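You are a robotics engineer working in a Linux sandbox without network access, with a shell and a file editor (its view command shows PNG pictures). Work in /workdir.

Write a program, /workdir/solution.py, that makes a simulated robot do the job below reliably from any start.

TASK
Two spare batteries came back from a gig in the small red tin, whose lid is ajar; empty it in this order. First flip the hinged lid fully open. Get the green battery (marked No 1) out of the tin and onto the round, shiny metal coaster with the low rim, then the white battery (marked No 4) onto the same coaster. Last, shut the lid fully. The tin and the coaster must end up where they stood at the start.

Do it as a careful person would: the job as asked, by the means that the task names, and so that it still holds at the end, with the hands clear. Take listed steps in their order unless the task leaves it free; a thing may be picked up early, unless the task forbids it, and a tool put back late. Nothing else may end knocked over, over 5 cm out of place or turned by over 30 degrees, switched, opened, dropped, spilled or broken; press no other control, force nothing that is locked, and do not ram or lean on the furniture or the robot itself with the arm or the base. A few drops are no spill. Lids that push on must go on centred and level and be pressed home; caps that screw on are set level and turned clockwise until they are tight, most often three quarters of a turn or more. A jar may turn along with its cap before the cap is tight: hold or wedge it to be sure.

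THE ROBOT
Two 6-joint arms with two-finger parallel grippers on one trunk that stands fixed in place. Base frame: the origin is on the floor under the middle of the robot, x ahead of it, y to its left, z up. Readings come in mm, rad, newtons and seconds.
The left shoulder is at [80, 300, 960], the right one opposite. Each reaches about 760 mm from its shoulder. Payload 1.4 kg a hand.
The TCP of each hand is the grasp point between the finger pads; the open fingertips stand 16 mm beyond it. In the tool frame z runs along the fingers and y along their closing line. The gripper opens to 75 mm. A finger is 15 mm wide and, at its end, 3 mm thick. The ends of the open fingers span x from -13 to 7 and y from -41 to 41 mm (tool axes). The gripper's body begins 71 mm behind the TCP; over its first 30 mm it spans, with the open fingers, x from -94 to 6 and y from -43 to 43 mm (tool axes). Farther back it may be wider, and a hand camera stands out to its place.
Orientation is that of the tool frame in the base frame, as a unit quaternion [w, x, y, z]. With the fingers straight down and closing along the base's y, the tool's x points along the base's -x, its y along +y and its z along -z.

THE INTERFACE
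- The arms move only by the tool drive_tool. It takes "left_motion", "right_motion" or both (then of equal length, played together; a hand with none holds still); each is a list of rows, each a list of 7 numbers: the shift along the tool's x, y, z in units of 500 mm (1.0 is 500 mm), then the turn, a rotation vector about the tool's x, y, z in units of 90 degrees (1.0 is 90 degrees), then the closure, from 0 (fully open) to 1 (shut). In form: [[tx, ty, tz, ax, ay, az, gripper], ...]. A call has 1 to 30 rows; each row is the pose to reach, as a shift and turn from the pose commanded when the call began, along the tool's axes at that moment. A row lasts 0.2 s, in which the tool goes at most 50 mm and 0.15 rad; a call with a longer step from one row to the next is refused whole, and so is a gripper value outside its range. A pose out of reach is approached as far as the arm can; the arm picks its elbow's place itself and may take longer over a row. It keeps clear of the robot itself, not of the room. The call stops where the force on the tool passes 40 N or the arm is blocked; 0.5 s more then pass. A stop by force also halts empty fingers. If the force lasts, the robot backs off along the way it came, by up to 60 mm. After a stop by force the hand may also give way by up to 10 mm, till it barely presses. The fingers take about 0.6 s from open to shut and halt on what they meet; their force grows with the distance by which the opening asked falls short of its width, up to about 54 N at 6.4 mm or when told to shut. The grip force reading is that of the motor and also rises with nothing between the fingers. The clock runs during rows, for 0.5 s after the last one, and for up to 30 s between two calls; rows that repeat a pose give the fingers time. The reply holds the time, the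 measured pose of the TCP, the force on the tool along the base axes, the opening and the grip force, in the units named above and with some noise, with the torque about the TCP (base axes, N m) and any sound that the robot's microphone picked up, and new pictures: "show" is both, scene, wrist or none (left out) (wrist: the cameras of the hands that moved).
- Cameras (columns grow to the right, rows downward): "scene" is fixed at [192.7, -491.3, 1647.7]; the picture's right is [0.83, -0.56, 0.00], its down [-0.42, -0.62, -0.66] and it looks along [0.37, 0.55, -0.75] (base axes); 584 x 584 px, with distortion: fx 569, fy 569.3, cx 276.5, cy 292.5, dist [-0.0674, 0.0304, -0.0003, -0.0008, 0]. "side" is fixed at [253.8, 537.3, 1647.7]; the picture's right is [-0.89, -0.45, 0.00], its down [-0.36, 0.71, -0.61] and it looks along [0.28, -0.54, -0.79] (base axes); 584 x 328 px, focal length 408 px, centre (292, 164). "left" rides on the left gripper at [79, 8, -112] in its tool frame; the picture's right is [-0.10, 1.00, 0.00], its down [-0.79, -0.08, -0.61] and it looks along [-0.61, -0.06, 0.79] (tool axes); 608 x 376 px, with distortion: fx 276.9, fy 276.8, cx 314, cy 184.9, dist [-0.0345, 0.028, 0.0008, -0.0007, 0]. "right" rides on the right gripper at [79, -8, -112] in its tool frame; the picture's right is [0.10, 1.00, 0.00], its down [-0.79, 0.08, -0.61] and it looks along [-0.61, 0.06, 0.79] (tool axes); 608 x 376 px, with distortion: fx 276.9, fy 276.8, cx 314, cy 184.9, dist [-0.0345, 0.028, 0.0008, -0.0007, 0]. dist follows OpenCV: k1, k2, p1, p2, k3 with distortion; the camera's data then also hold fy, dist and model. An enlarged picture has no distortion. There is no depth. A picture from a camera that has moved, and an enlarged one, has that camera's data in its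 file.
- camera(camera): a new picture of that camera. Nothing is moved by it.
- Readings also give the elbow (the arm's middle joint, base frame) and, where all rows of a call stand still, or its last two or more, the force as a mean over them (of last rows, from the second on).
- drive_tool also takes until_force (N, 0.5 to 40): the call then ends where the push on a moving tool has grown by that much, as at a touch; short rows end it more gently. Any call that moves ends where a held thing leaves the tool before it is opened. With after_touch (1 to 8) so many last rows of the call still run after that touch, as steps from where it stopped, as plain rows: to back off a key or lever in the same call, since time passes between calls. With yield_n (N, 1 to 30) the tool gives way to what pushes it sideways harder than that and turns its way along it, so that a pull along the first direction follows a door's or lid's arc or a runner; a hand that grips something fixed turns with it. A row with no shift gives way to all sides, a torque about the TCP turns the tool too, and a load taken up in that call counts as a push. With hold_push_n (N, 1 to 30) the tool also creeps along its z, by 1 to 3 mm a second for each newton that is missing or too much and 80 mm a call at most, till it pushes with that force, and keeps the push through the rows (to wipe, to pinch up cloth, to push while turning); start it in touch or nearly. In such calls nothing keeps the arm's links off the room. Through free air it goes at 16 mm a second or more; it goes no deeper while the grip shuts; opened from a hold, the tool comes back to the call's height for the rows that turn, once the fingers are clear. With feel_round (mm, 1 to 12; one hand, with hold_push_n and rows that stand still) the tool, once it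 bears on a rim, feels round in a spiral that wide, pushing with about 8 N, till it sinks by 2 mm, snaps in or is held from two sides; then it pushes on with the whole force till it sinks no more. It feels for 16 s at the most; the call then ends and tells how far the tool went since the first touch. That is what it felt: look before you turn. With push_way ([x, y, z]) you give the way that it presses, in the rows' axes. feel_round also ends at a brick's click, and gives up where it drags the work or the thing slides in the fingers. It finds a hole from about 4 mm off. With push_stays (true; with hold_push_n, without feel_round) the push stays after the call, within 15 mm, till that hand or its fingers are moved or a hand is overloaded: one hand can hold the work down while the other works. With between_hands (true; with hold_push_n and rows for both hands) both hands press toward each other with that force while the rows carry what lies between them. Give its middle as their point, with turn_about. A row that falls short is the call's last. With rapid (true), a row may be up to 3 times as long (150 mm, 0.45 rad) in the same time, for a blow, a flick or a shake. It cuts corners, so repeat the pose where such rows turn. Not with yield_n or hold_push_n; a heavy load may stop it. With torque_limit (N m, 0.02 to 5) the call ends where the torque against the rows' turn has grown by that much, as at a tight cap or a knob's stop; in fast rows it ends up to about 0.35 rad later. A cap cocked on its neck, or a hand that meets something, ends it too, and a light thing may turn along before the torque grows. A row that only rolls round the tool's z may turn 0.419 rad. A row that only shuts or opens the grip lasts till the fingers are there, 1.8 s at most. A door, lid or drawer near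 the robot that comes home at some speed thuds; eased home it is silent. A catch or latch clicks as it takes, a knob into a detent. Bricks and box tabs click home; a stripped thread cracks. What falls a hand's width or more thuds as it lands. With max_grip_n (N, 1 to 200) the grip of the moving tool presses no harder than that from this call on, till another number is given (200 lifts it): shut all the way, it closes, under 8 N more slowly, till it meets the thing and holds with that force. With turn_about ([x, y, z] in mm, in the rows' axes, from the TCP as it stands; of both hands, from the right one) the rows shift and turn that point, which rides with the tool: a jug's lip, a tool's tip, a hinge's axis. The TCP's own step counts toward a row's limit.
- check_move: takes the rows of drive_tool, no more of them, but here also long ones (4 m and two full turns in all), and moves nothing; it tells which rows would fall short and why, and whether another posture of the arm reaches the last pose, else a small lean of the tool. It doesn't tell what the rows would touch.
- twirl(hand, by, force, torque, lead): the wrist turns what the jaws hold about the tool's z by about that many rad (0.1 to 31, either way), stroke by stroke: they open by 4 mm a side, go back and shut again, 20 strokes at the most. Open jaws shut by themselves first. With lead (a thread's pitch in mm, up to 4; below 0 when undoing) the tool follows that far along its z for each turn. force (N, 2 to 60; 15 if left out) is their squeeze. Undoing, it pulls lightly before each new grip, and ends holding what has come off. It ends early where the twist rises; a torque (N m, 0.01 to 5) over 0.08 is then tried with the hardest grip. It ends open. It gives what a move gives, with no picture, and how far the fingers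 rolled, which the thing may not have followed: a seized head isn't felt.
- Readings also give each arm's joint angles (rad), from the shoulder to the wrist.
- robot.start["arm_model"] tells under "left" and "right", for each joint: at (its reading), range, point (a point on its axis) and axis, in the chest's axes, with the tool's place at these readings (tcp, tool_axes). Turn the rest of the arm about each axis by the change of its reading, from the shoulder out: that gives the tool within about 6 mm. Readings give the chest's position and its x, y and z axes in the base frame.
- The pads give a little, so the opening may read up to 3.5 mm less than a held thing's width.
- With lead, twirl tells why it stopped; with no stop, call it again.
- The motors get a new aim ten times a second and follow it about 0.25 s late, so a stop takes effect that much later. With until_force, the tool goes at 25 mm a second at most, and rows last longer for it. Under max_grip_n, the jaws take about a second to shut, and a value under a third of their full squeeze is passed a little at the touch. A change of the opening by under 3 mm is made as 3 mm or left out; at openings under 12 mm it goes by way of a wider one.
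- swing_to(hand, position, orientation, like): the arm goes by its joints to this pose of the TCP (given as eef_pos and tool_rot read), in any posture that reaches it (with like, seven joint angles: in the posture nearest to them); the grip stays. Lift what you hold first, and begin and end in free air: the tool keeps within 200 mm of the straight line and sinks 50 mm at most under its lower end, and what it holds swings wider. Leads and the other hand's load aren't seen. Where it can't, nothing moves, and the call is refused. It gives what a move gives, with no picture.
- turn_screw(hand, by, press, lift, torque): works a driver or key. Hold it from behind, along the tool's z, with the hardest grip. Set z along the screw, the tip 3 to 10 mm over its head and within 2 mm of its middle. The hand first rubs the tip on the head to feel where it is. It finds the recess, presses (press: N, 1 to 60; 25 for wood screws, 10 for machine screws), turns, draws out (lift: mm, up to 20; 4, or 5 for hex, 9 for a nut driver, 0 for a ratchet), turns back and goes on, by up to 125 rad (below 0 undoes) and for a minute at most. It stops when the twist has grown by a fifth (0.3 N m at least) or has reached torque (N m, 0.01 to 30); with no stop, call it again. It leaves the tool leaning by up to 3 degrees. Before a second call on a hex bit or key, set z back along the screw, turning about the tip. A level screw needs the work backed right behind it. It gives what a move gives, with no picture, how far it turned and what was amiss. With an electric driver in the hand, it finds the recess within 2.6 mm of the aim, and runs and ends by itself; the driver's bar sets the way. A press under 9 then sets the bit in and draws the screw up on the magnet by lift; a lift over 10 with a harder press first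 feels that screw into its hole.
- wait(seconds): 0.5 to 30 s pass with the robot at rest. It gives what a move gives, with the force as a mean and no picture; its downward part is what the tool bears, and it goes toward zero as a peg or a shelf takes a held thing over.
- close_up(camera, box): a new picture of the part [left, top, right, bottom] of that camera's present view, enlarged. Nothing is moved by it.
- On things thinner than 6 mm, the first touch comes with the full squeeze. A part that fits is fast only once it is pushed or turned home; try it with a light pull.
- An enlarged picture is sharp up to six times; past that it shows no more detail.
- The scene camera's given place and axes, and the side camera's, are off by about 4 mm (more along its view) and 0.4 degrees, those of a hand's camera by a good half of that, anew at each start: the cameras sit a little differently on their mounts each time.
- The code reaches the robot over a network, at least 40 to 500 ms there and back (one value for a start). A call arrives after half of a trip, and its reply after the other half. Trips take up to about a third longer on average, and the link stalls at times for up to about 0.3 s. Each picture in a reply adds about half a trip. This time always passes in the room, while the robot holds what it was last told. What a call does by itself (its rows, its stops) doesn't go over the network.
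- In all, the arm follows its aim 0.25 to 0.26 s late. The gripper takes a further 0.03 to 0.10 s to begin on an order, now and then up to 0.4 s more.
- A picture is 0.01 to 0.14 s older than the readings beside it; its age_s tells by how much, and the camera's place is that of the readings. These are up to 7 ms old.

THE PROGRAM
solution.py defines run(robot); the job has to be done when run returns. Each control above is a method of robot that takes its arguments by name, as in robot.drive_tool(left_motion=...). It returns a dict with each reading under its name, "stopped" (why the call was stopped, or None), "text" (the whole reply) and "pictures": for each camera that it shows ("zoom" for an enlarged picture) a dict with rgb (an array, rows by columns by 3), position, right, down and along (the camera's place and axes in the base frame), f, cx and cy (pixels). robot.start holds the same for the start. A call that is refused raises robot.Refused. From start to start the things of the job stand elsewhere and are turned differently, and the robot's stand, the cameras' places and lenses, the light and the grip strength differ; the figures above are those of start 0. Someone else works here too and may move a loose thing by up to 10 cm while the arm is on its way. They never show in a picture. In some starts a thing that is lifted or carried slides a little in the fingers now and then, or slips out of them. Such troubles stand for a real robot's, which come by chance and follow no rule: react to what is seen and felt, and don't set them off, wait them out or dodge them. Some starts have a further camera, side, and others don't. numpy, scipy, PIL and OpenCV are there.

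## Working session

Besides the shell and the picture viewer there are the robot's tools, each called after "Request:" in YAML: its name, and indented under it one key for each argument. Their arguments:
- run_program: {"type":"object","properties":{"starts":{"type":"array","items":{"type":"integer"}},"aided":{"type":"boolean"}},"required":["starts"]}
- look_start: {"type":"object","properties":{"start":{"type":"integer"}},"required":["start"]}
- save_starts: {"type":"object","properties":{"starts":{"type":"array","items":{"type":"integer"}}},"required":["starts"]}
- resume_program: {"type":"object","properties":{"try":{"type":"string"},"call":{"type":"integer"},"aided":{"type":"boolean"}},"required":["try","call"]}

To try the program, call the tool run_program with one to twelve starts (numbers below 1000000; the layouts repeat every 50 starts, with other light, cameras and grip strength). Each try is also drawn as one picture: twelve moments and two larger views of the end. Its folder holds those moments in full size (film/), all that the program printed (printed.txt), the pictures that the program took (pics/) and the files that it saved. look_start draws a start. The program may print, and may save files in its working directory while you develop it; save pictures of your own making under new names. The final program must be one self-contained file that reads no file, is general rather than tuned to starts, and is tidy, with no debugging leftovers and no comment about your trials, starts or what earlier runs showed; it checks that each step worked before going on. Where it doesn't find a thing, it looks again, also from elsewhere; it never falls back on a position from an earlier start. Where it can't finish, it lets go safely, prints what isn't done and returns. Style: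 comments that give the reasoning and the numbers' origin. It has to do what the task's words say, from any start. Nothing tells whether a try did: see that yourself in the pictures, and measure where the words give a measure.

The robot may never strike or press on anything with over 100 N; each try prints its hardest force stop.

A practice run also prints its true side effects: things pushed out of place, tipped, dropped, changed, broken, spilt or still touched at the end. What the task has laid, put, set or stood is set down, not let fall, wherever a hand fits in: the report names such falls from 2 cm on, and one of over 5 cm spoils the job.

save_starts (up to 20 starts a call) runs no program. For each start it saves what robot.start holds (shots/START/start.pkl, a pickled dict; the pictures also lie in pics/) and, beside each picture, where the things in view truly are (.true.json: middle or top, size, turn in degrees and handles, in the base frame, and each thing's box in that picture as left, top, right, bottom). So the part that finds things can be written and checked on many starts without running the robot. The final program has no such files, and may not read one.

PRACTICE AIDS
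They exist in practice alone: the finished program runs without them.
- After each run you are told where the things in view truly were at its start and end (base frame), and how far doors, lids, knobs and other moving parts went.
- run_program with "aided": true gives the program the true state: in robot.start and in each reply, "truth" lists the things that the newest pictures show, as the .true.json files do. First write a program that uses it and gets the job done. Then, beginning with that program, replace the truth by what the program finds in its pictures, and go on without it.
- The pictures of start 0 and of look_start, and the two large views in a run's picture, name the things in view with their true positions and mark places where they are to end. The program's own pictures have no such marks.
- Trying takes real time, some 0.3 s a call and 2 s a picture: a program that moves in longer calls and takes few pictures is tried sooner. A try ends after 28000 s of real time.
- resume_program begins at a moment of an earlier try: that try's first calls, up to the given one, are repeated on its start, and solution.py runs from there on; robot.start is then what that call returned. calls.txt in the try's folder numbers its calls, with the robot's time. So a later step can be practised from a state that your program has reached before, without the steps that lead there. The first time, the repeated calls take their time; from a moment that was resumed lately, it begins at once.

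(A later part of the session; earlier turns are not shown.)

```bash
cd /workdir/dev; for d in ../runs/039*; do echo == $d; cut -c1-190 $d/printed.txt | grep "^LAY\|^PICK\|Trying\|Stopped\|Not done\|^SHOVE\|NO PLAN\|Trace\|Error" | sed 's/  */ /g' | grep -v "cost inf" | uniq; done
```

```text
== ../runs/039_start69
PICK green cost 5.5 w 20.0 at [560.2 110.7 948.5]
Trying again: PRETEND moved
SHOVE coaster left cost 0.8 back [ 6.2 -69.7] yaw -15 push [ 3.1 -34.9] [[555.0, 113.0, 990.0], [546.0, -39.0, 937.0], [583.0, 89.0, 942.0]]
SHOVE coaster right cost 0.7 back [ 6.2 -69.7] yaw -15 push [ 3.1 -34.9] [[555.0, 113.0, 990.0], [546.0, -39.0, 937.0], [583.0, 89.0, 942.0]]
LAY green cost 0.1 at [539.1 -51.6 945.2] yaw -35 twist 0 slope -0
Trying again: there is no way to lay the green battery down
SHOVE coaster left cost 0.8 back [ 6.2 -69.7] yaw -15 push [ 3.1 -34.9] [[555.0, 113.0, 990.0], [546.0, -39.0, 937.0], [583.0, 89.0, 942.0]]
SHOVE coaster right cost 0.7 back [ 6.2 -69.7] yaw -15 push [ 3.1 -34.9] [[555.0, 113.0, 990.0], [546.0, -39.0, 937.0], [583.0, 89.0, 942.0]]
LAY green cost 0.1 at [539.1 -51.6 945.2] yaw -35 twist 0 slope -0
Trying again: there is no way to lay the green battery down
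SHOVE coaster left cost 0.8 back [ 6.2 -69.7] yaw -15 push [ 3.1 -34.9] [[555.0, 113.0, 990.0], [546.0, -39.0, 937.0], [583.0, 89.0, 942.0]]
SHOVE coaster right cost 0.7 back [ 6.2 -69.7] yaw -15 push [ 3.1 -34.9] [[555.0, 113.0, 990.0], [546.0, -39.0, 937.0], [583.0, 89.0, 942.0]]
LAY green cost 0.1 at [539.1 -51.6 945.2] yaw -35 twist 0 slope -0
Trying again: there is no way to lay the green battery down
SHOVE coaster left cost 0.8 back [ 6.2 -69.7] yaw -15 push [ 3.1 -34.9] [[555.0, 113.0, 990.0], [546.0, -39.0, 937.0], [583.0, 89.0, 942.0]]
SHOVE coaster right cost 0.7 back [ 6.2 -69.7] yaw -15 push [ 3.1 -34.9] [[555.0, 113.0, 990.0], [546.0, -39.0, 937.0], [583.0, 89.0, 942.0]]
LAY green cost 0.1 at [539.1 -51.6 945.2] yaw -35 twist 0 slope -0
Trying again: there is no way to lay the green battery down
SHOVE coaster left cost 0.8 back [ 6.2 -69.7] yaw -15 push [ 3.1 -34.9] [[555.0, 113.0, 990.0], [546.0, -39.0, 937.0], [583.0, 89.0, 942.0]]
SHOVE coaster right cost 0.7 back [ 6.2 -69.7] yaw -15 push [ 3.1 -34.9] [[555.0, 113.0, 990.0], [546.0, -39.0, 937.0], [583.0, 89.0, 942.0]]
LAY green cost 0.1 at [539.1 -51.6 945.2] yaw -35 twist 0 slope -0
Trying again: there is no way to lay the green battery down
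SHOVE coaster left cost 0.8 back [ 6.2 -69.7] yaw -15 push [ 3.1 -34.9] [[555.0, 113.0, 990.0], [546.0, -39.0, 937.0], [583.0, 89.0, 942.0]]
SHOVE coaster right cost 0.7 back [ 6.2 -69.7] yaw -15 push [ 3.1 -34.9] [[555.0, 113.0, 990.0], [546.0, -39.0, 937.0], [583.0, 89.0, 942.0]]
LAY green cost 0.1 at [539.1 -51.6 945.2] yaw -35 twist 0 slope -0
Trying again: there is no way to lay the green battery down
SHOVE coaster left cost 0.8 back [ 6.2 -69.7] yaw -15 push [ 3.1 -34.9] [[555.0, 113.0, 990.0], [546.0, -39.0, 937.0], [583.0, 89.0, 942.0]]
SHOVE coaster right cost 0.7 back [ 6.2 -69.7] yaw -15 push [ 3.1 -34.9] [[555.0, 113.0, 990.0], [546.0, -39.0, 937.0], [583.0, 89.0, 942.0]]
LAY green cost 0.1 at [539.1 -51.6 945.2] yaw -35 twist 0 slope -0
Trying again: there is no way to lay the green battery down
SHOVE coaster left cost 0.8 back [ 6.2 -69.7] yaw -15 push [ 3.1 -34.9] [[555.0, 113.0, 990.0], [546.0, -39.0, 937.0], [583.0, 89.0, 942.0]]
SHOVE coaster right cost 0.7 back [ 6.2 -69.7] yaw -15 push [ 3.1 -34.9] [[555.0, 113.0, 990.0], [546.0, -39.0, 937.0], [583.0, 89.0, 942.0]]
LAY green cost 0.1 at [539.1 -51.6 945.2] yaw -35 twist 0 slope -0
Trying again: there is no way to lay the green battery down
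SHOVE coaster left cost 0.8 back [ 6.2 -69.7] yaw -15 push [ 3.1 -34.9] [[555.0, 113.0, 990.0], [546.0, -39.0, 937.0], [583.0, 89.0, 942.0]]
SHOVE coaster right cost 0.7 back [ 6.2 -69.7] yaw -15 push [ 3.1 -34.9] [[555.0, 113.0, 990.0], [546.0, -39.0, 937.0], [583.0, 89.0, 942.0]]
LAY green cost 0.1 at [539.1 -51.6 945.2] yaw -35 twist 0 slope -0
Trying again: there is no way to lay the green battery down
SHOVE coaster left cost 0.8 back [ 6.2 -69.7] yaw -15 push [ 3.1 -34.9] [[555.0, 113.0, 990.0], [546.0, -39.0, 937.0], [583.0, 89.0, 942.0]]
SHOVE coaster right cost 0.7 back [ 6.2 -69.7] yaw -15 push [ 3.1 -34.9] [[555.0, 113.0, 990.0], [546.0, -39.0, 937.0], [583.0, 89.0, 942.0]]
LAY green cost 0.1 at [539.1 -51.6 945.2] yaw -35 twist 0 slope -0
Trying again: there is no way to lay the green battery down
SHOVE coaster left cost 0.8 back [ 6.2 -69.7] yaw -15 push [ 3.1 -34.9] [[555.0, 113.0, 990.0], [546.0, -39.0, 937.0], [583.0, 89.0, 942.0]]
SHOVE coaster right cost 0.7 back [ 6.2 -69.7] yaw -15 push [ 3.1 -34.9] [[555.0, 113.0, 990.0], [546.0, -39.0, 937.0], [583.0, 89.0, 942.0]]
LAY green cost 0.1 at [539.1 -51.6 945.2] yaw -35 twist 0 slope -0
Trying again: there is no way to lay the green battery down
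SHOVE coaster left cost 0.8 back [ 6.2 -69.7] yaw -15 push [ 3.1 -34.9] [[555.0, 113.0, 990.0], [546.0, -39.0, 937.0], [583.0, 89.0, 942.0]]
SHOVE coaster right cost 0.7 back [ 6.2 -69.7] yaw -15 push [ 3.1 -34.9] [[555.0, 113.0, 990.0], [546.0, -39.0, 937.0], [583.0, 89.0, 942.0]]
LAY green cost 0.1 at [539.1 -51.6 945.2] yaw -35 twist 0 slope -0
Trying again: there is no way to lay the green battery down
SHOVE coaster left cost 0.8 back [ 6.2 -69.7] yaw -15 push [ 3.1 -34.9] [[555.0, 113.0, 990.0], [546.0, -39.0, 937.0], [583.0, 89.0, 942.0]]
SHOVE coaster right cost 0.7 back [ 6.2 -69.7] yaw -15 push [ 3.1 -34.9] [[555.0, 113.0, 990.0], [546.0, -39.0, 937.0], [583.0, 89.0, 942.0]]
LAY green cost 0.1 at [539.1 -51.6 945.2] yaw -35 twist 0 slope -0
Trying again: there is no way to lay the green battery down
SHOVE coaster left cost 0.8 back [ 6.2 -69.7] yaw -15 push [ 3.1 -34.9] [[555.0, 113.0, 990.0], [546.0, -39.0, 937.0], [583.0, 89.0, 942.0]]
SHOVE coaster right cost 0.7 back [ 6.2 -69.7] yaw -15 push [ 3.1 -34.9] [[555.0, 113.0, 990.0], [546.0, -39.0, 937.0], [583.0, 89.0, 942.0]]
LAY green cost 0.1 at [539.1 -51.6 945.2] yaw -35 twist 0 slope -0
Trying again: there is no way to lay the green battery down
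SHOVE coaster left cost 0.8 back [ 6.2 -69.7] yaw -15 push [ 3.1 -34.9] [[555.0, 113.0, 990.0], [546.0, -39.0, 937.0], [583.0, 89.0, 942.0]]
SHOVE coaster right cost 0.7 back [ 6.2 -69.7] yaw -15 push [ 3.1 -34.9] [[555.0, 113.0, 990.0], [546.0, -39.0, 937.0], [583.0, 89.0, 942.0]]
LAY green cost 0.1 at [539.1 -51.6 945.2] yaw -35 twist 0 slope -0
Trying again: there is no way to lay the green battery down
SHOVE coaster left cost 0.8 back [ 6.2 -69.7] yaw -15 push [ 3.1 -34.9] [[555.0, 113.0, 990.0], [546.0, -39.0, 937.0], [583.0, 89.0, 942.0]]
SHOVE coaster right cost 0.7 back [ 6.2 -69.7] yaw -15 push [ 3.1 -34.9] [[555.0, 113.0, 990.0], [546.0, -39.0, 937.0], [583.0, 89.0, 942.0]]
LAY green cost 0.1 at [539.1 -51.6 945.2] yaw -35 twist 0 slope -0
Trying again: there is no way to lay the green battery down
SHOVE coaster left cost 0.8 back [ 6.2 -69.7] yaw -15 push [ 3.1 -34.9] [[555.0, 113.0, 990.0], [546.0, -39.0, 937.0], [583.0, 89.0, 942.0]]
SHOVE coaster right cost 0.7 back [ 6.2 -69.7] yaw -15 push [ 3.1 -34.9] [[555.0, 113.0, 990.0], [546.0, -39.0, 937.0], [583.0, 89.0, 942.0]]
LAY green cost 0.1 at [539.1 -51.6 945.2] yaw -35 twist 0 slope -0
Trying again: there is no way to lay the green battery down
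SHOVE coaster left cost 0.8 back [ 6.2 -69.7] yaw -15 push [ 3.1 -34.9] [[555.0, 113.0, 990.0], [546.0, -39.0, 937.0], [583.0, 89.0, 942.0]]
SHOVE coaster right cost 0.7 back [ 6.2 -69.7] yaw -15 push [ 3.1 -34.9] [[555.0, 113.0, 990.0], [546.0, -39.0, 937.0], [583.0, 89.0, 942.0]]
LAY green cost 0.1 at [539.1 -51.6 945.2] yaw -35 twist 0 slope -0
Trying again: there is no way to lay the green battery down
SHOVE coaster left cost 0.8 back [ 6.2 -69.7] yaw -15 push [ 3.1 -34.9] [[555.0, 113.0, 990.0], [546.0, -39.0, 937.0], [583.0, 89.0, 942.0]]
SHOVE coaster right cost 0.7 back [ 6.2 -69.7] yaw -15 push [ 3.1 -34.9] [[555.0, 113.0, 990.0], [546.0, -39.0, 937.0], [583.0, 89.0, 942.0]]
LAY green cost 0.1 at [539.1 -51.6 945.2] yaw -35 twist 0 slope -0
Trying again: there is no way to lay the green battery down
Stopped, as it went wrong too often. Not done: lay the green battery on the coaster; lay the white battery on the coaster; shut the lid; see that both batteries still lie on the coaster
LAY green cost 0.1 at [539.1 -51.6 945.2] yaw -35 twist 0 slope -0
Trying again: there is no way to lay the green battery down
LAY green cost 0.1 at [539.1 -51.6 945.2] yaw -35 twist 0 slope -0
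Trying again: there is no way to lay the green battery down
LAY green cost 0.1 at [539.1 -51.6 945.2] yaw -35 twist 0 slope -0
Trying again: there is no way to lay the green battery down
LAY green cost 0.1 at [539.1 -51.6 945.2] yaw -35 twist 0 slope -0
Trying again: there is no way to lay the green battery down
LAY green cost 0.1 at [539.1 -51.6 945.2] yaw -35 twist 0 slope -0
Trying again: there is no way to lay the green battery down
LAY green cost 0.1 at [539.1 -51.6 945.2] yaw -35 twist 0 slope -0
Trying again: there is no way to lay the green battery down
LAY green cost 0.1 at [539.1 -51.6 945.2] yaw -35 twist 0 slope -0
Trying again: there is no way to lay the green battery down
LAY green cost 0.1 at [539.1 -51.6 945.2] yaw -35 twist 0 slope -0
Trying again: there is no way to lay the green battery down
LAY green cost 0.1 at [539.1 -51.6 945.2] yaw -35 twist 0 slope -0
Trying again: there is no way to lay the green battery down
LAY green cost 0.1 at [539.1 -51.6 945.2] yaw -35 twist 0 slope -0
Trying again: there is no way to lay the green battery down
LAY green cost 0.1 at [539.1 -51.6 945.2] yaw -35 twist 0 slope -0
Trying again: there is no way to lay the green battery down
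LAY green cost 0.1 at [539.1 -51.6 945.2] yaw -35 twist 0 slope -0
Trying again: there is no way to lay the green battery down
LAY green cost 0.1 at [539.1 -51.6 945.2] yaw -35 twist 0 slope -0
Trying again: there is no way to lay the green battery down
LAY green cost 0.1 at [539.1 -51.6 945.2] yaw -35 twist 0 slope -0
Trying again: there is no way to lay the green battery down
LAY green cost 0.1 at [539.1 -51.6 945.2] yaw -35 twist 0 slope -0
Trying again: there is no way to lay the green battery down
LAY green cost 0.1 at [539.1 -51.6 945.2] yaw -35 twist 0 slope -0
Trying again: there is no way to lay the green battery down
LAY green cost 0.1 at [539.1 -51.6 945.2] yaw -35 twist 0 slope -0
Trying again: there is no way to lay the green battery down
LAY green cost 0.1 at [539.1 -51.6 945.2] yaw -35 twist 0 slope -0
Trying again: there is no way to lay the green battery down
LAY green cost 0.1 at [539.1 -51.6 945.2] yaw -35 twist 0 slope -0
Trying again: there is no way to lay the green battery down
LAY green cost 0.1 at [539.1 -51.6 945.2] yaw -35 twist 0 slope -0
Trying again: there is no way to lay the green battery down
Not done: taking the hands clear, as it went wrong too often.
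== ../runs/039_start70
PICK green cost 11.1 w 20.0 at [553.9 61.2 951.4]
Trying again: PRETEND moved
SHOVE coaster left cost 5.6 back [ 10.5 -69.2] yaw -15 push [ 5.3 -34.6] [[556.0, 62.0, 991.0], [637.0, -72.0, 937.0], [583.0, 39.0, 942.0]]
SHOVE coaster right cost 1.3 back [ 10.5 -69.2] yaw -15 push [ 5.3 -34.6] [[556.0, 62.0, 991.0], [637.0, -72.0, 937.0], [583.0, 39.0, 942.0]]
LAY green cost 0.2 at [637.7 -83.8 949.1] yaw 22 twist 0 slope 0
SHOVE coaster left cost 5.6 back [ 10.5 -69.2] yaw -15 push [ 5.3 -34.6] [[544.0, -84.0, 940.0], [637.0, -72.0, 937.0], [583.0, 39.0, 942.0]]
SHOVE coaster right cost 1.5 back [ 10.5 -69.2] yaw -15 push [ 5.3 -34.6] [[544.0, -84.0, 940.0], [637.0, -72.0, 937.0], [583.0, 39.0, 942.0]]
SHOVE coaster left cost 4.0 back [ 4.9 -44. ] yaw -15 push [ 2.4 -22. ] [[544.0, -84.0, 940.0], [642.0, -94.0, 937.0], [583.0, 39.0, 942.0]]
SHOVE coaster right cost 1.0 back [ 4.9 -44. ] yaw -15 push [ 2.4 -22. ] [[544.0, -84.0, 940.0], [642.0, -94.0, 937.0], [583.0, 39.0, 942.0]]
SHOVE coaster left cost 6.3 back [ 2.4 -30. ] yaw -15 push [ 13.4 -23.7] [[544.0, -84.0, 940.0], [644.0, -104.0, 937.0], [583.0, 39.0, 942.0]]
SHOVE coaster right cost 1.1 back [ 2.4 -30. ] yaw -15 push [ 2.4 -30. ] [[544.0, -84.0, 940.0], [644.0, -104.0, 937.0], [583.0, 39.0, 942.0]]
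SHOVE coaster right cost 1.1 back [ 2.3 -30.1] yaw -15 push [ 2.3 -30.1] [[544.0, -84.0, 940.0], [644.0, -104.0, 937.0], [583.0, 39.0, 942.0]]
PICK green cost 0.6 w 32.0 at [533.8 -86.4 950.2]
LAY green cost 0.2 at [ 646.5 -139. 949. ] yaw 16 twist 0 slope -0
SHOVE coaster left cost 9.9 back [-9. 53.9] yaw -16 push [11.4 13.3] [[650.0, -133.0, 948.0], [646.0, -121.0, 937.0], [583.0, 39.0, 942.0]]
SHOVE coaster right cost 0.7 back [-9. 53.9] yaw -16 push [-4.5 27. ] [[650.0, -133.0, 948.0], [646.0, -121.0, 937.0], [583.0, 39.0, 942.0]]
SHOVE coaster left cost 8.7 back [-4.4 33.9] yaw -16 push [14.9 16.1] [[647.0, -118.0, 948.0], [642.0, -102.0, 937.0], [583.0, 39.0, 942.0]]
SHOVE coaster right cost 0.8 back [-4.4 33.9] yaw -16 push [-4.4 33.9] [[647.0, -118.0, 948.0], [642.0, -102.0, 937.0], [583.0, 39.0, 942.0]]
SHOVE coaster right cost 0.7 back [-4.5 33.9] yaw -16 push [-4.5 33.9] [[647.0, -118.0, 948.0], [642.0, -102.0, 937.0], [583.0, 39.0, 942.0]]
PICK white cost 5.4 w 24.0 at [579.1 37.4 951.5]
LAY white cost 1.1 at [632. -67.2 949.2] yaw 13 twist 0 slope 0
SHOVE tin left cost 3.8 back [-28.6 31.7] yaw -13 push [-14.3 15.8] [[643.0, -95.0, 948.0], [638.0, -78.0, 937.0], [634.0, -64.0, 948.0]]
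SHOVE tin right cost 1.5 back [-28.6 31.7] yaw -13 push [-14.3 15.8] [[643.0, -95.0, 948.0], [638.0, -78.0, 937.0], [634.0, -64.0, 948.0]]
SHOVE tin right cost 1.4 back [-28.9 32.6] yaw -13 push [-14.5 16.3] [[643.0, -95.0, 948.0], [638.0, -78.0, 937.0], [634.0, -64.0, 948.0]]
SHOVE tin left cost 3.4 back [-19.7 23.2] yaw -13 push [-19.7 23.2] [[643.0, -95.0, 948.0], [638.0, -78.0, 937.0], [634.0, -64.0, 948.0]]
SHOVE tin right cost 1.3 back [-19.7 23.2] yaw -13 push [-19.7 23.2] [[643.0, -95.0, 948.0], [638.0, -78.0, 937.0], [634.0, -64.0, 948.0]]
SHOVE tin right cost 1.3 back [-19.9 23.3] yaw -13 push [-19.9 23.3] [[643.0, -95.0, 948.0], [638.0, -78.0, 937.0], [634.0, -64.0, 948.0]]
Not done: putting the tin back; it stands 12 mm from its place
```

```bash
cd /workdir/dev; ls; cat mk.sh; wc -l p*.py; cat p1.py
```

```text
base.py
cal1.pkl
cal1.py
cal2.py
cal3.py
dbg.py
e1.py
e10.py
e11.py
e2.py
e3.py
e4.py
e5.py
e6.py
e7.py
e8.py
e9.py
film.py
fing.pkl
fing.py
grid.py
inj.py
inj2.py
lib1.py
mk.sh
mkres.py
off.py
old
p1.py
p2.py
p3.py
p4.py
p5.py
r1.py
r2.py
reach.py
res.sh
show.sh
st1.py
t_b.py
t_b2.py
t_b3.py
t_b4.py
t_b5.py
t_b6.py
t_c.py
t_carry.py
t_find.py
t_fr.py
t_kin.py
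t_pert.py
t_plan.py
t_r.py
t_r2.py
t_sh.py
t_t.py
t_tv.py
t_v.py
tile.py
trk.py
#!/bin/bash
cd /workdir/dev; cat p1.py p2.py p3.py p4.py p5.py "$@" > ../solution.py; python3 -m py_compile ../solution.py && echo built; rm -rf ../__pycache__
  394 p1.py
  411 p2.py
  386 p3.py
  108 p4.py
  463 p5.py
 1762 total
"""Empty the pick tin: open its lid, lay both batteries on the coaster, shut the lid.

The arms' readings are off by up to 2 cm and 6 degrees, far more than the 6 mm between
the two batteries. So the program keeps one Kalman estimate of the things' places and of
the arms' errors, and corrects it with every picture by fitting the outlines of the tin
and the coaster, whose sizes are known. Every pose is picked from a grid of candidates by
reach and by clearance. Lengths are in mm and angles in rad unless stated otherwise.
"""
import contextlib
import copy
import itertools

import cv2
import numpy as np
from scipy.spatial.distance import cdist
from scipy.spatial.transform import Rotation

deg = np.radians
inv = np.linalg.inv
UP = np.array([0.0, 0.0, 1.0])


class Mishap(Exception):
    """Something did not go as planned; the step looks again and starts over."""


class Failed(Exception):
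    """A step of the job could not be done."""


# ------------------------------------------------------------------------------ geometry
# All of these take single values or stacks of them.

def norm(v):
    return np.linalg.norm(v, axis=-1)


def unit(v):
    return np.asarray(v) / (norm(v)[..., None] + 1e-12)


def turn(axis, angle):
    """Rotation about axis 0 (x), 1 (y) or 2 (z)."""
    i, j = (axis + 1) % 3, (axis + 2) % 3
    R = np.zeros(np.shape(angle) + (3, 3))
    R[..., axis, axis] = 1
    R[..., i, i] = R[..., j, j] = np.cos(angle)
    R[..., j, i], R[..., i, j] = np.sin(angle), -np.sin(angle)
    return R


def from_rotvec(v):
    return Rotation.from_rotvec(v).as_matrix()


def to_rotvec(R):
    return Rotation.from_matrix(R).as_rotvec()


def pose(R, p):
    T = np.zeros(np.broadcast_shapes(R.shape[:-2], np.shape(p)[:-1]) + (4, 4))
    T[..., :3, :3], T[..., :3, 3], T[..., 3, 3] = R, p, 1
    return T


def carry(T, points):
    """The points (n x 3) moved by the pose T."""
    return points @ np.swapaxes(T[..., :3, :3], -1, -2) + T[..., None, :3, 3]


def shifted(T, by):
    return pose(T[..., :3, :3], T[..., :3, 3] + by)


def nudge(six, about):
    """A small shift and turn about a point, as a pose."""
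    R = from_rotvec(six[3:])
    return pose(R, six[:3] + about - R @ about)


def grid(*axes):
    """All combinations of the values, one array for each argument."""
    return [a.ravel() for a in np.meshgrid(*axes, indexing="ij")]


def corners(low, high):
    return np.array(list(itertools.product(*zip(low, high))), float)


def attitude(heading, lean, roll=0.0):
    """Fingers down, leaned out toward a heading, then rolled about their own axis."""
    return turn(2, heading) @ turn(1, np.pi - lean) @ turn(2, roll)


# ---------------------------------------------------------------------------- the robot
# Link sizes and joint ranges as robot.start["arm_model"] gives them. The six joints are
# counted as: heading, shoulder, elbow, wrist pitch, wrist sideways, roll.

SIDE = {"left": 1.0, "right": -1.0}
UPPER_ARM, FOREARM, WRIST_LINK, SHOULDER_OUT = 264.0, 252.2, 74.1, 20.0
ELBOW_STRAIGHT = 0.24
WRIST_TO_TCP = np.array([44.0, 0.0, 166.2])
# 0.05 rad inside the ranges, and the elbow 0.2 rad (3 mm) short of straight, where it would flip.
JOINT_LOW = np.array([-1.5, -1.0, ELBOW_STRAIGHT + 0.2, -1.48, -1.48, -2.0])
JOINT_HIGH = np.array([1.5, 1.6, 3.0, 1.48, 1.48, 2.0])
LONGEST_SPAN = np.sqrt(UPPER_ARM**2 + FOREARM**2 + 2 * UPPER_ARM * FOREARM * np.cos(0.18))
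FULL_WIDTH = 75.0


def arm_base(hand):
    return np.array([60.0, 300.0 * SIDE[hand], 960.0])


def forward(hand, q):
    heading, shoulder, elbow, pitch, sideways, roll = np.moveaxis(q, -1, 0)
    fore, wrist = shoulder + elbow - ELBOW_STRAIGHT, shoulder + elbow + pitch
    links = ((UPPER_ARM, shoulder), (FOREARM, fore), (WRIST_LINK, wrist))
    out = SHOULDER_OUT + sum(length * np.sin(a) for length, a in links)
    up = sum(length * np.cos(a) for length, a in links)
    centre = np.stack([out * np.cos(heading), out * np.sin(heading), up], -1)
    R = turn(2, heading) @ turn(1, wrist) @ turn(0, -sideways) @ turn(2, roll)
    return pose(R, arm_base(hand) + centre + R @ WRIST_TO_TCP)


def joints(hand, T):
    """Joint angles for a tool pose. Beyond reach they fall short of it, with the elbow just past its limit."""
    R = T[..., :3, :3]
    x, y, z = np.moveaxis(T[..., :3, 3] - R @ WRIST_TO_TCP - arm_base(hand), -1, 0)
    heading = np.arctan2(y, x)
    S = turn(2, -heading) @ R
    wrist = np.arctan2(S[..., 0, 2], S[..., 2, 2]) % (2 * np.pi)
    sideways = np.arcsin(np.clip(S[..., 1, 2], -1, 1))
    roll = np.arctan2(S[..., 1, 0], S[..., 1, 1])
    out = np.hypot(x, y) - SHOULDER_OUT - WRIST_LINK * np.sin(wrist)
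    up = z - WRIST_LINK * np.cos(wrist)
    span, slope = np.minimum(np.hypot(out, up), LONGEST_SPAN), np.arctan2(out, up)

    def angle_at(near, far):
        return np.arccos(np.clip((near**2 + span**2 - far**2) / (2 * near * span), -1, 1))

    shoulder = slope - angle_at(UPPER_ARM, FOREARM)
    elbow = slope + angle_at(FOREARM, UPPER_ARM) - shoulder + ELBOW_STRAIGHT
    return np.stack([heading, shoulder, elbow, wrist - shoulder - elbow, sideways, roll], -1)


def camera_mount(hand):
    """A hand camera's nominal pose in the tool frame (columns: right, down, along)."""
    along = unit([-0.61, -0.0595 * SIDE[hand], 0.79])
    right = unit(np.cross(along, UP))
    return pose(np.stack([right, np.cross(along, right), along], 1), [79.4, 7.8 * SIDE[hand], -112.6])


# A finger's shape in the tool frame, measured in side and front pictures of the gripper:
# its edge toward the camera is straight, the other edge flares, and it thickens from 3 mm.
FINGER_Z = np.array([-64.0, -58, -50, -37, -27, -12, 3, 16])
FINGER_FLARE = np.array([-94.0, -94, -75, -52, -44, -32, -19, -7])
FINGER_THICK = np.array([21.0, 21, 21, 17, 13, 7.5, 5, 3])
FINGER_EDGE = 6.5
FINGERTIP = np.array([0.0, 0.0, 16.0])
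NOSE = np.array([[FINGER_FLARE[-1], 0.0, 16.0]])     # the corner that leads when the shut fingers lean out
BODY = np.array([[-94.0, -43, -92], [8, 43, -62]])
# The wrist motors and the camera's cube as (centre, radius) balls.
BALLS = [(np.array([-44.0, 0, z]), 32.0) for z in (-115, -155, -195, -235)]
CAMERA_BALL = 17.0
# The body and camera sit 60 to 150 mm behind the tips, where a degree or two of error
# shows, so they count as this much bigger than they are.
BULK_MARGIN = 4.0


def finger_slices(width):
    """Corners of the fingers' cross-sections: finger x slice x 4 x 3."""
    return np.array([[[(x, side * (width / 2 + y), z) for x in (flare, FINGER_EDGE) for y in (0, thick)]
                      for z, flare, thick in zip(FINGER_Z, FINGER_FLARE, FINGER_THICK)]
                     for side in (-1, 1)])


def hand_balls(hand):
    mount = camera_mount(hand)
    cube = mount[:3, 3] - 11 * mount[:3, 2]
    stalk = [(np.array([x, 0, -125.0]), 8.0) for x in (0, 20, 40, 60)]
    return BALLS + stalk + [(cube, CAMERA_BALL)]


def with_radius(points, radius):
    """Points as balls (x, y, z, radius)."""
    return np.column_stack([points, np.full(len(points), radius)])


def finger_outline(width):
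    return with_radius(finger_slices(width).reshape(-1, 3), 0.0)


def bulk_outline(hand):
    """Balls that bound the hand behind its fingers, to test it against the desk."""
    balls = [(*centre, radius + BULK_MARGIN) for centre, radius in hand_balls(hand)]
    return np.vstack([with_radius(corners(*BODY), BULK_MARGIN), balls])


def hand_distance(hand, width, points):
    """Distance of points (tool frame) from the hand; below zero inside it."""
    def solid(*faces):
        outside = np.sqrt(sum(np.maximum(f, 0)**2 for f in faces))
        return outside + np.minimum(np.maximum.reduce(faces), 0)

    x, y, z = np.moveaxis(points, -1, 0)
    gap = np.abs(y) - width / 2
    # 0.76 and 0.95 are the cosines of the flare's and the back's slopes.
    finger = solid(np.maximum(x - FINGER_EDGE, 0.76 * (np.interp(z, FINGER_Z, FINGER_FLARE) - x)),
                   np.maximum(-gap, 0.95 * (gap - np.interp(z, FINGER_Z, FINGER_THICK))),
                   np.maximum(z - FINGER_Z[-1], FINGER_Z[0] - z))
    bulk = solid(*(np.maximum(low - v, v - high) for v, low, high in zip((x, y, z), *BODY)))
    for (cx, cy, cz), radius in hand_balls(hand):
        bulk = np.minimum(bulk, np.sqrt((x - cx)**2 + (y - cy)**2 + (z - cz)**2) - radius)
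    return np.minimum(finger, bulk - BULK_MARGIN)


# --------------------------------------------------------------------------- the things
# Sizes as fitted to close-ups from many sides. The tin's frame: origin under its middle,
# x along the hinge, y toward the hinge. The lid's frame: the same when shut, but with its
# origin on the hinge.

TIN_BOX = np.array([[-45.0, -30, 0], [45, 30, 19.4]])
TIN_FLOOR = 2.0
HINGE = np.array([0.0, 32, 21])
LID_BOXES = np.array([[[-47.4, -64.3, -0.6], [47.4, 0.5, 0.7]],      # plate
                      [[-47.4, -64.3, -7.1], [47.4, -63.3, 0.7]],    # front skirt
                      [[-11.6, -68.8, -1.0], [11.6, -63.3, 0.5]]])   # thumb tab
LID_AJAR, LID_OPEN = deg(30), deg(114)    # the hinge's stop is at 115 degrees
# What lies on the coaster rests level with its rim, which therefore stops nothing from rolling off.
COASTER_RADIUS, COASTER_TOP = 43.0, 8.0
CELL_RADIUS, CELL_HALF = 7.0, 25.0        # an AA battery
DESK_HEIGHT = 933.0                       # only the first guess: the estimate refines it


def lid_frame(angle):
    return pose(turn(0, -np.asarray(angle)), HINGE)


def circle(radius, z, count):
    a = np.arange(count) * 2 * np.pi / count
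    return np.stack([radius * np.cos(a), radius * np.sin(a), np.full(count, z)], 1)


def box_edges(box, step):
    """Points along a box's twelve edges, and each one's edge direction."""
    points, directions = [], []
    for axis, size in enumerate(box[1] - box[0]):
        count = int(size / step)
        for others, k in itertools.product(itertools.product((0, 1), repeat=2), range(count)):
            points.append(box[0] + np.insert(np.array(others, float), axis, (k + 0.5) / count) * (box[1] - box[0]))
            directions.append(np.eye(3)[axis])
    return np.array(points), np.array(directions)


class Battery:
    """A battery's middle and axis, in the base frame or (when held) in the tool frame."""

    def __init__(self, centre, axis):
        self.centre, self.axis = centre, axis

    def moved(self, T):
        return Battery(T[:3, :3] @ self.centre + T[:3, 3], T[:3, :3] @ self.axis)

    def frame(self):
        """For a battery that lies flat: x along it, z up."""
        return pose(turn(2, np.arctan2(self.axis[1], self.axis[0])), self.centre)

    def balls(self):
        # Balls out to 4 mm from the ends cover the square shoulders well enough.
        along = np.linspace(4 - CELL_HALF, CELL_HALF - 4, 11)[:, None]
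        return with_radius(self.centre + along * self.axis, CELL_RADIUS)

    def hull(self):
        side = unit(np.cross(self.axis, [0.1, 0.1, 1]))
        axes = np.array([side, np.cross(self.axis, side), self.axis])
        return self.centre + np.vstack([circle(CELL_RADIUS, end, 8) for end in (-CELL_HALF, CELL_HALF)]) @ axes

    def distance(self, points):
        along = np.clip((points - self.centre) @ self.axis, 4 - CELL_HALF, CELL_HALF - 4)
        return norm(points - self.centre - along[..., None] * self.axis) - CELL_RADIUS


# ------------------------------------------------------------------------- the estimate
# One state vector: for each arm six joint offsets and a shift and turn of its base; for
# each fixed camera a shift and turn; the tin's x, y, yaw and lid angle; the coaster's x, y;
# the desk's height; and how the tin and the coaster stood at the start.

ERRORS = {"left": np.arange(0, 12), "right": np.arange(12, 24),
          "scene": np.arange(24, 30), "side": np.arange(30, 36)}
TIN, YAW, LID, COASTER, DESK = np.arange(36, 38), 38, 39, np.arange(40, 42), 42
FIRST_TIN, FIRST_YAW, FIRST_COASTER = np.arange(43, 45), 45, np.arange(46, 48)
# Spreads as found by comparing readings with pictures; the wrist joints err most.
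ARM_SPREAD = np.r_[deg([0.5, 0.5, 0.7, 2.5, 1.5, 2.0]), [4.0] * 3, deg([0.4] * 3)]
CAMERA_SPREAD = np.r_[[4.0] * 3, deg([0.4] * 3)]
# Backlash and flexing, which change from one posture to the next.
ARM_DRIFT = np.r_[deg([0.15, 0.1, 0.1, 0.2, 0.2, 0.2]), [0.5] * 3, [0.0] * 3]


def tin_frame(x):
    return pose(turn(2, x[YAW]), np.r_[x[TIN], x[DESK]])


def coaster_centre(x):
    return np.r_[x[COASTER], x[DESK]]


def frame_of(x, place):
    """The frame that whatever lies in the tin, on the coaster or on the mat moves along with."""
    if place == "tin":
        return tin_frame(x)
    return pose(np.eye(3), coaster_centre(x) if place == "coaster" else x[DESK] * UP)


def way_back(x, thing):
    """From where the tin or the coaster stands to where it stood at the start."""
    return np.r_[x[FIRST_TIN] - x[TIN] if thing == "tin" else x[FIRST_COASTER] - x[COASTER], 0.0]


def in_tin(x, points):
    return (np.abs((points[..., :2] - x[TIN]) @ turn(2, x[YAW])[:2, :2]) < TIN_BOX[1, :2]).all(-1)


def on_coaster(x, points, margin=0.0):
    return norm(points[..., :2] - x[COASTER]) < COASTER_RADIUS + margin


def place_of(x, point):
    return "tin" if in_tin(x, point) else "coaster" if on_coaster(x, point) else "mat"


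def floor_under(x, points, margin=0.0):
    return x[DESK] + TIN_FLOOR * in_tin(x, points) + COASTER_TOP * on_coaster(x, points, margin)


def true_pose(x, hand, q):
    """Where the tool really is when the joints read q."""
    error = x[ERRORS[hand]]
    return nudge(error[6:], arm_base(hand)) @ forward(hand, q + error[:6])


def linearised(function, x, active):
    """A function's value at the state x, and its slopes along the active parts of the state."""
    value = function(x)
    J = np.zeros((len(value), len(x)))
    for i in active:
        J[:, i] = (function(x + 1e-5 * (np.arange(len(x)) == i)) - value) / 1e-5
    return value, J


class Estimate:
    """The state x with its covariance P. Methods return a new estimate."""

    def __init__(self, x, P):
        self.x, self.P = x, P

    @staticmethod
    def initial():
        spread = np.r_[ARM_SPREAD, ARM_SPREAD, CAMERA_SPREAD, CAMERA_SPREAD, 100, 100, 1, 1, 100, 100, 8, [1] * 5]
        return Estimate(np.zeros(len(spread)), np.diag(spread**2)).with_values([LID, DESK], [LID_AJAR, DESK_HEIGHT])

    def loosened(self, index, spread):
        P = self.P.copy()
        P[index, index] += np.square(spread)
        return Estimate(self.x, P)

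    def with_values(self, index, values):
        x = self.x.copy()
        x[index] = values
        return Estimate(x, self.P)

    def with_first_places(self):
        """Note where the things stand now. Being part of the state, the note gains from later corrections."""
        A, notes = np.eye(len(self.x)), [*FIRST_TIN, FIRST_YAW, *FIRST_COASTER]
        A[notes] = A[[*TIN, YAW, *COASTER]]
        return Estimate(A @ self.x, A @ self.P @ A.T).loosened(notes, 0.01)

    def surprise(self, later):
        """By how many standard deviations, all told, a later estimate differs from this one."""
        change = later.x - self.x
        return np.sqrt(change @ np.linalg.solve(self.P, change))

    def updated(self, misfit, around, active, noise, weight=1.0, cutoff=np.inf):
        """Kalman update that drives misfit(x) to zero, linearised at the state `around`.

        Misfits beyond the cutoff lose weight (Cauchy), so stray edges do little harm.
        """
        r, J = linearised(misfit, around, active)
        x, prior = around, inv(self.P)
        for k in range(6):
            w = weight / noise**2 / (1 + ((r + J @ (x - around)) * (2 + k) / cutoff)**2)
            P = inv(prior + J.T @ (J * w[:, None]))
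            x = self.x - P @ J.T @ (w * (r + J @ (self.x - around)))
        return Estimate(x, (P + P.T) / 2)
```

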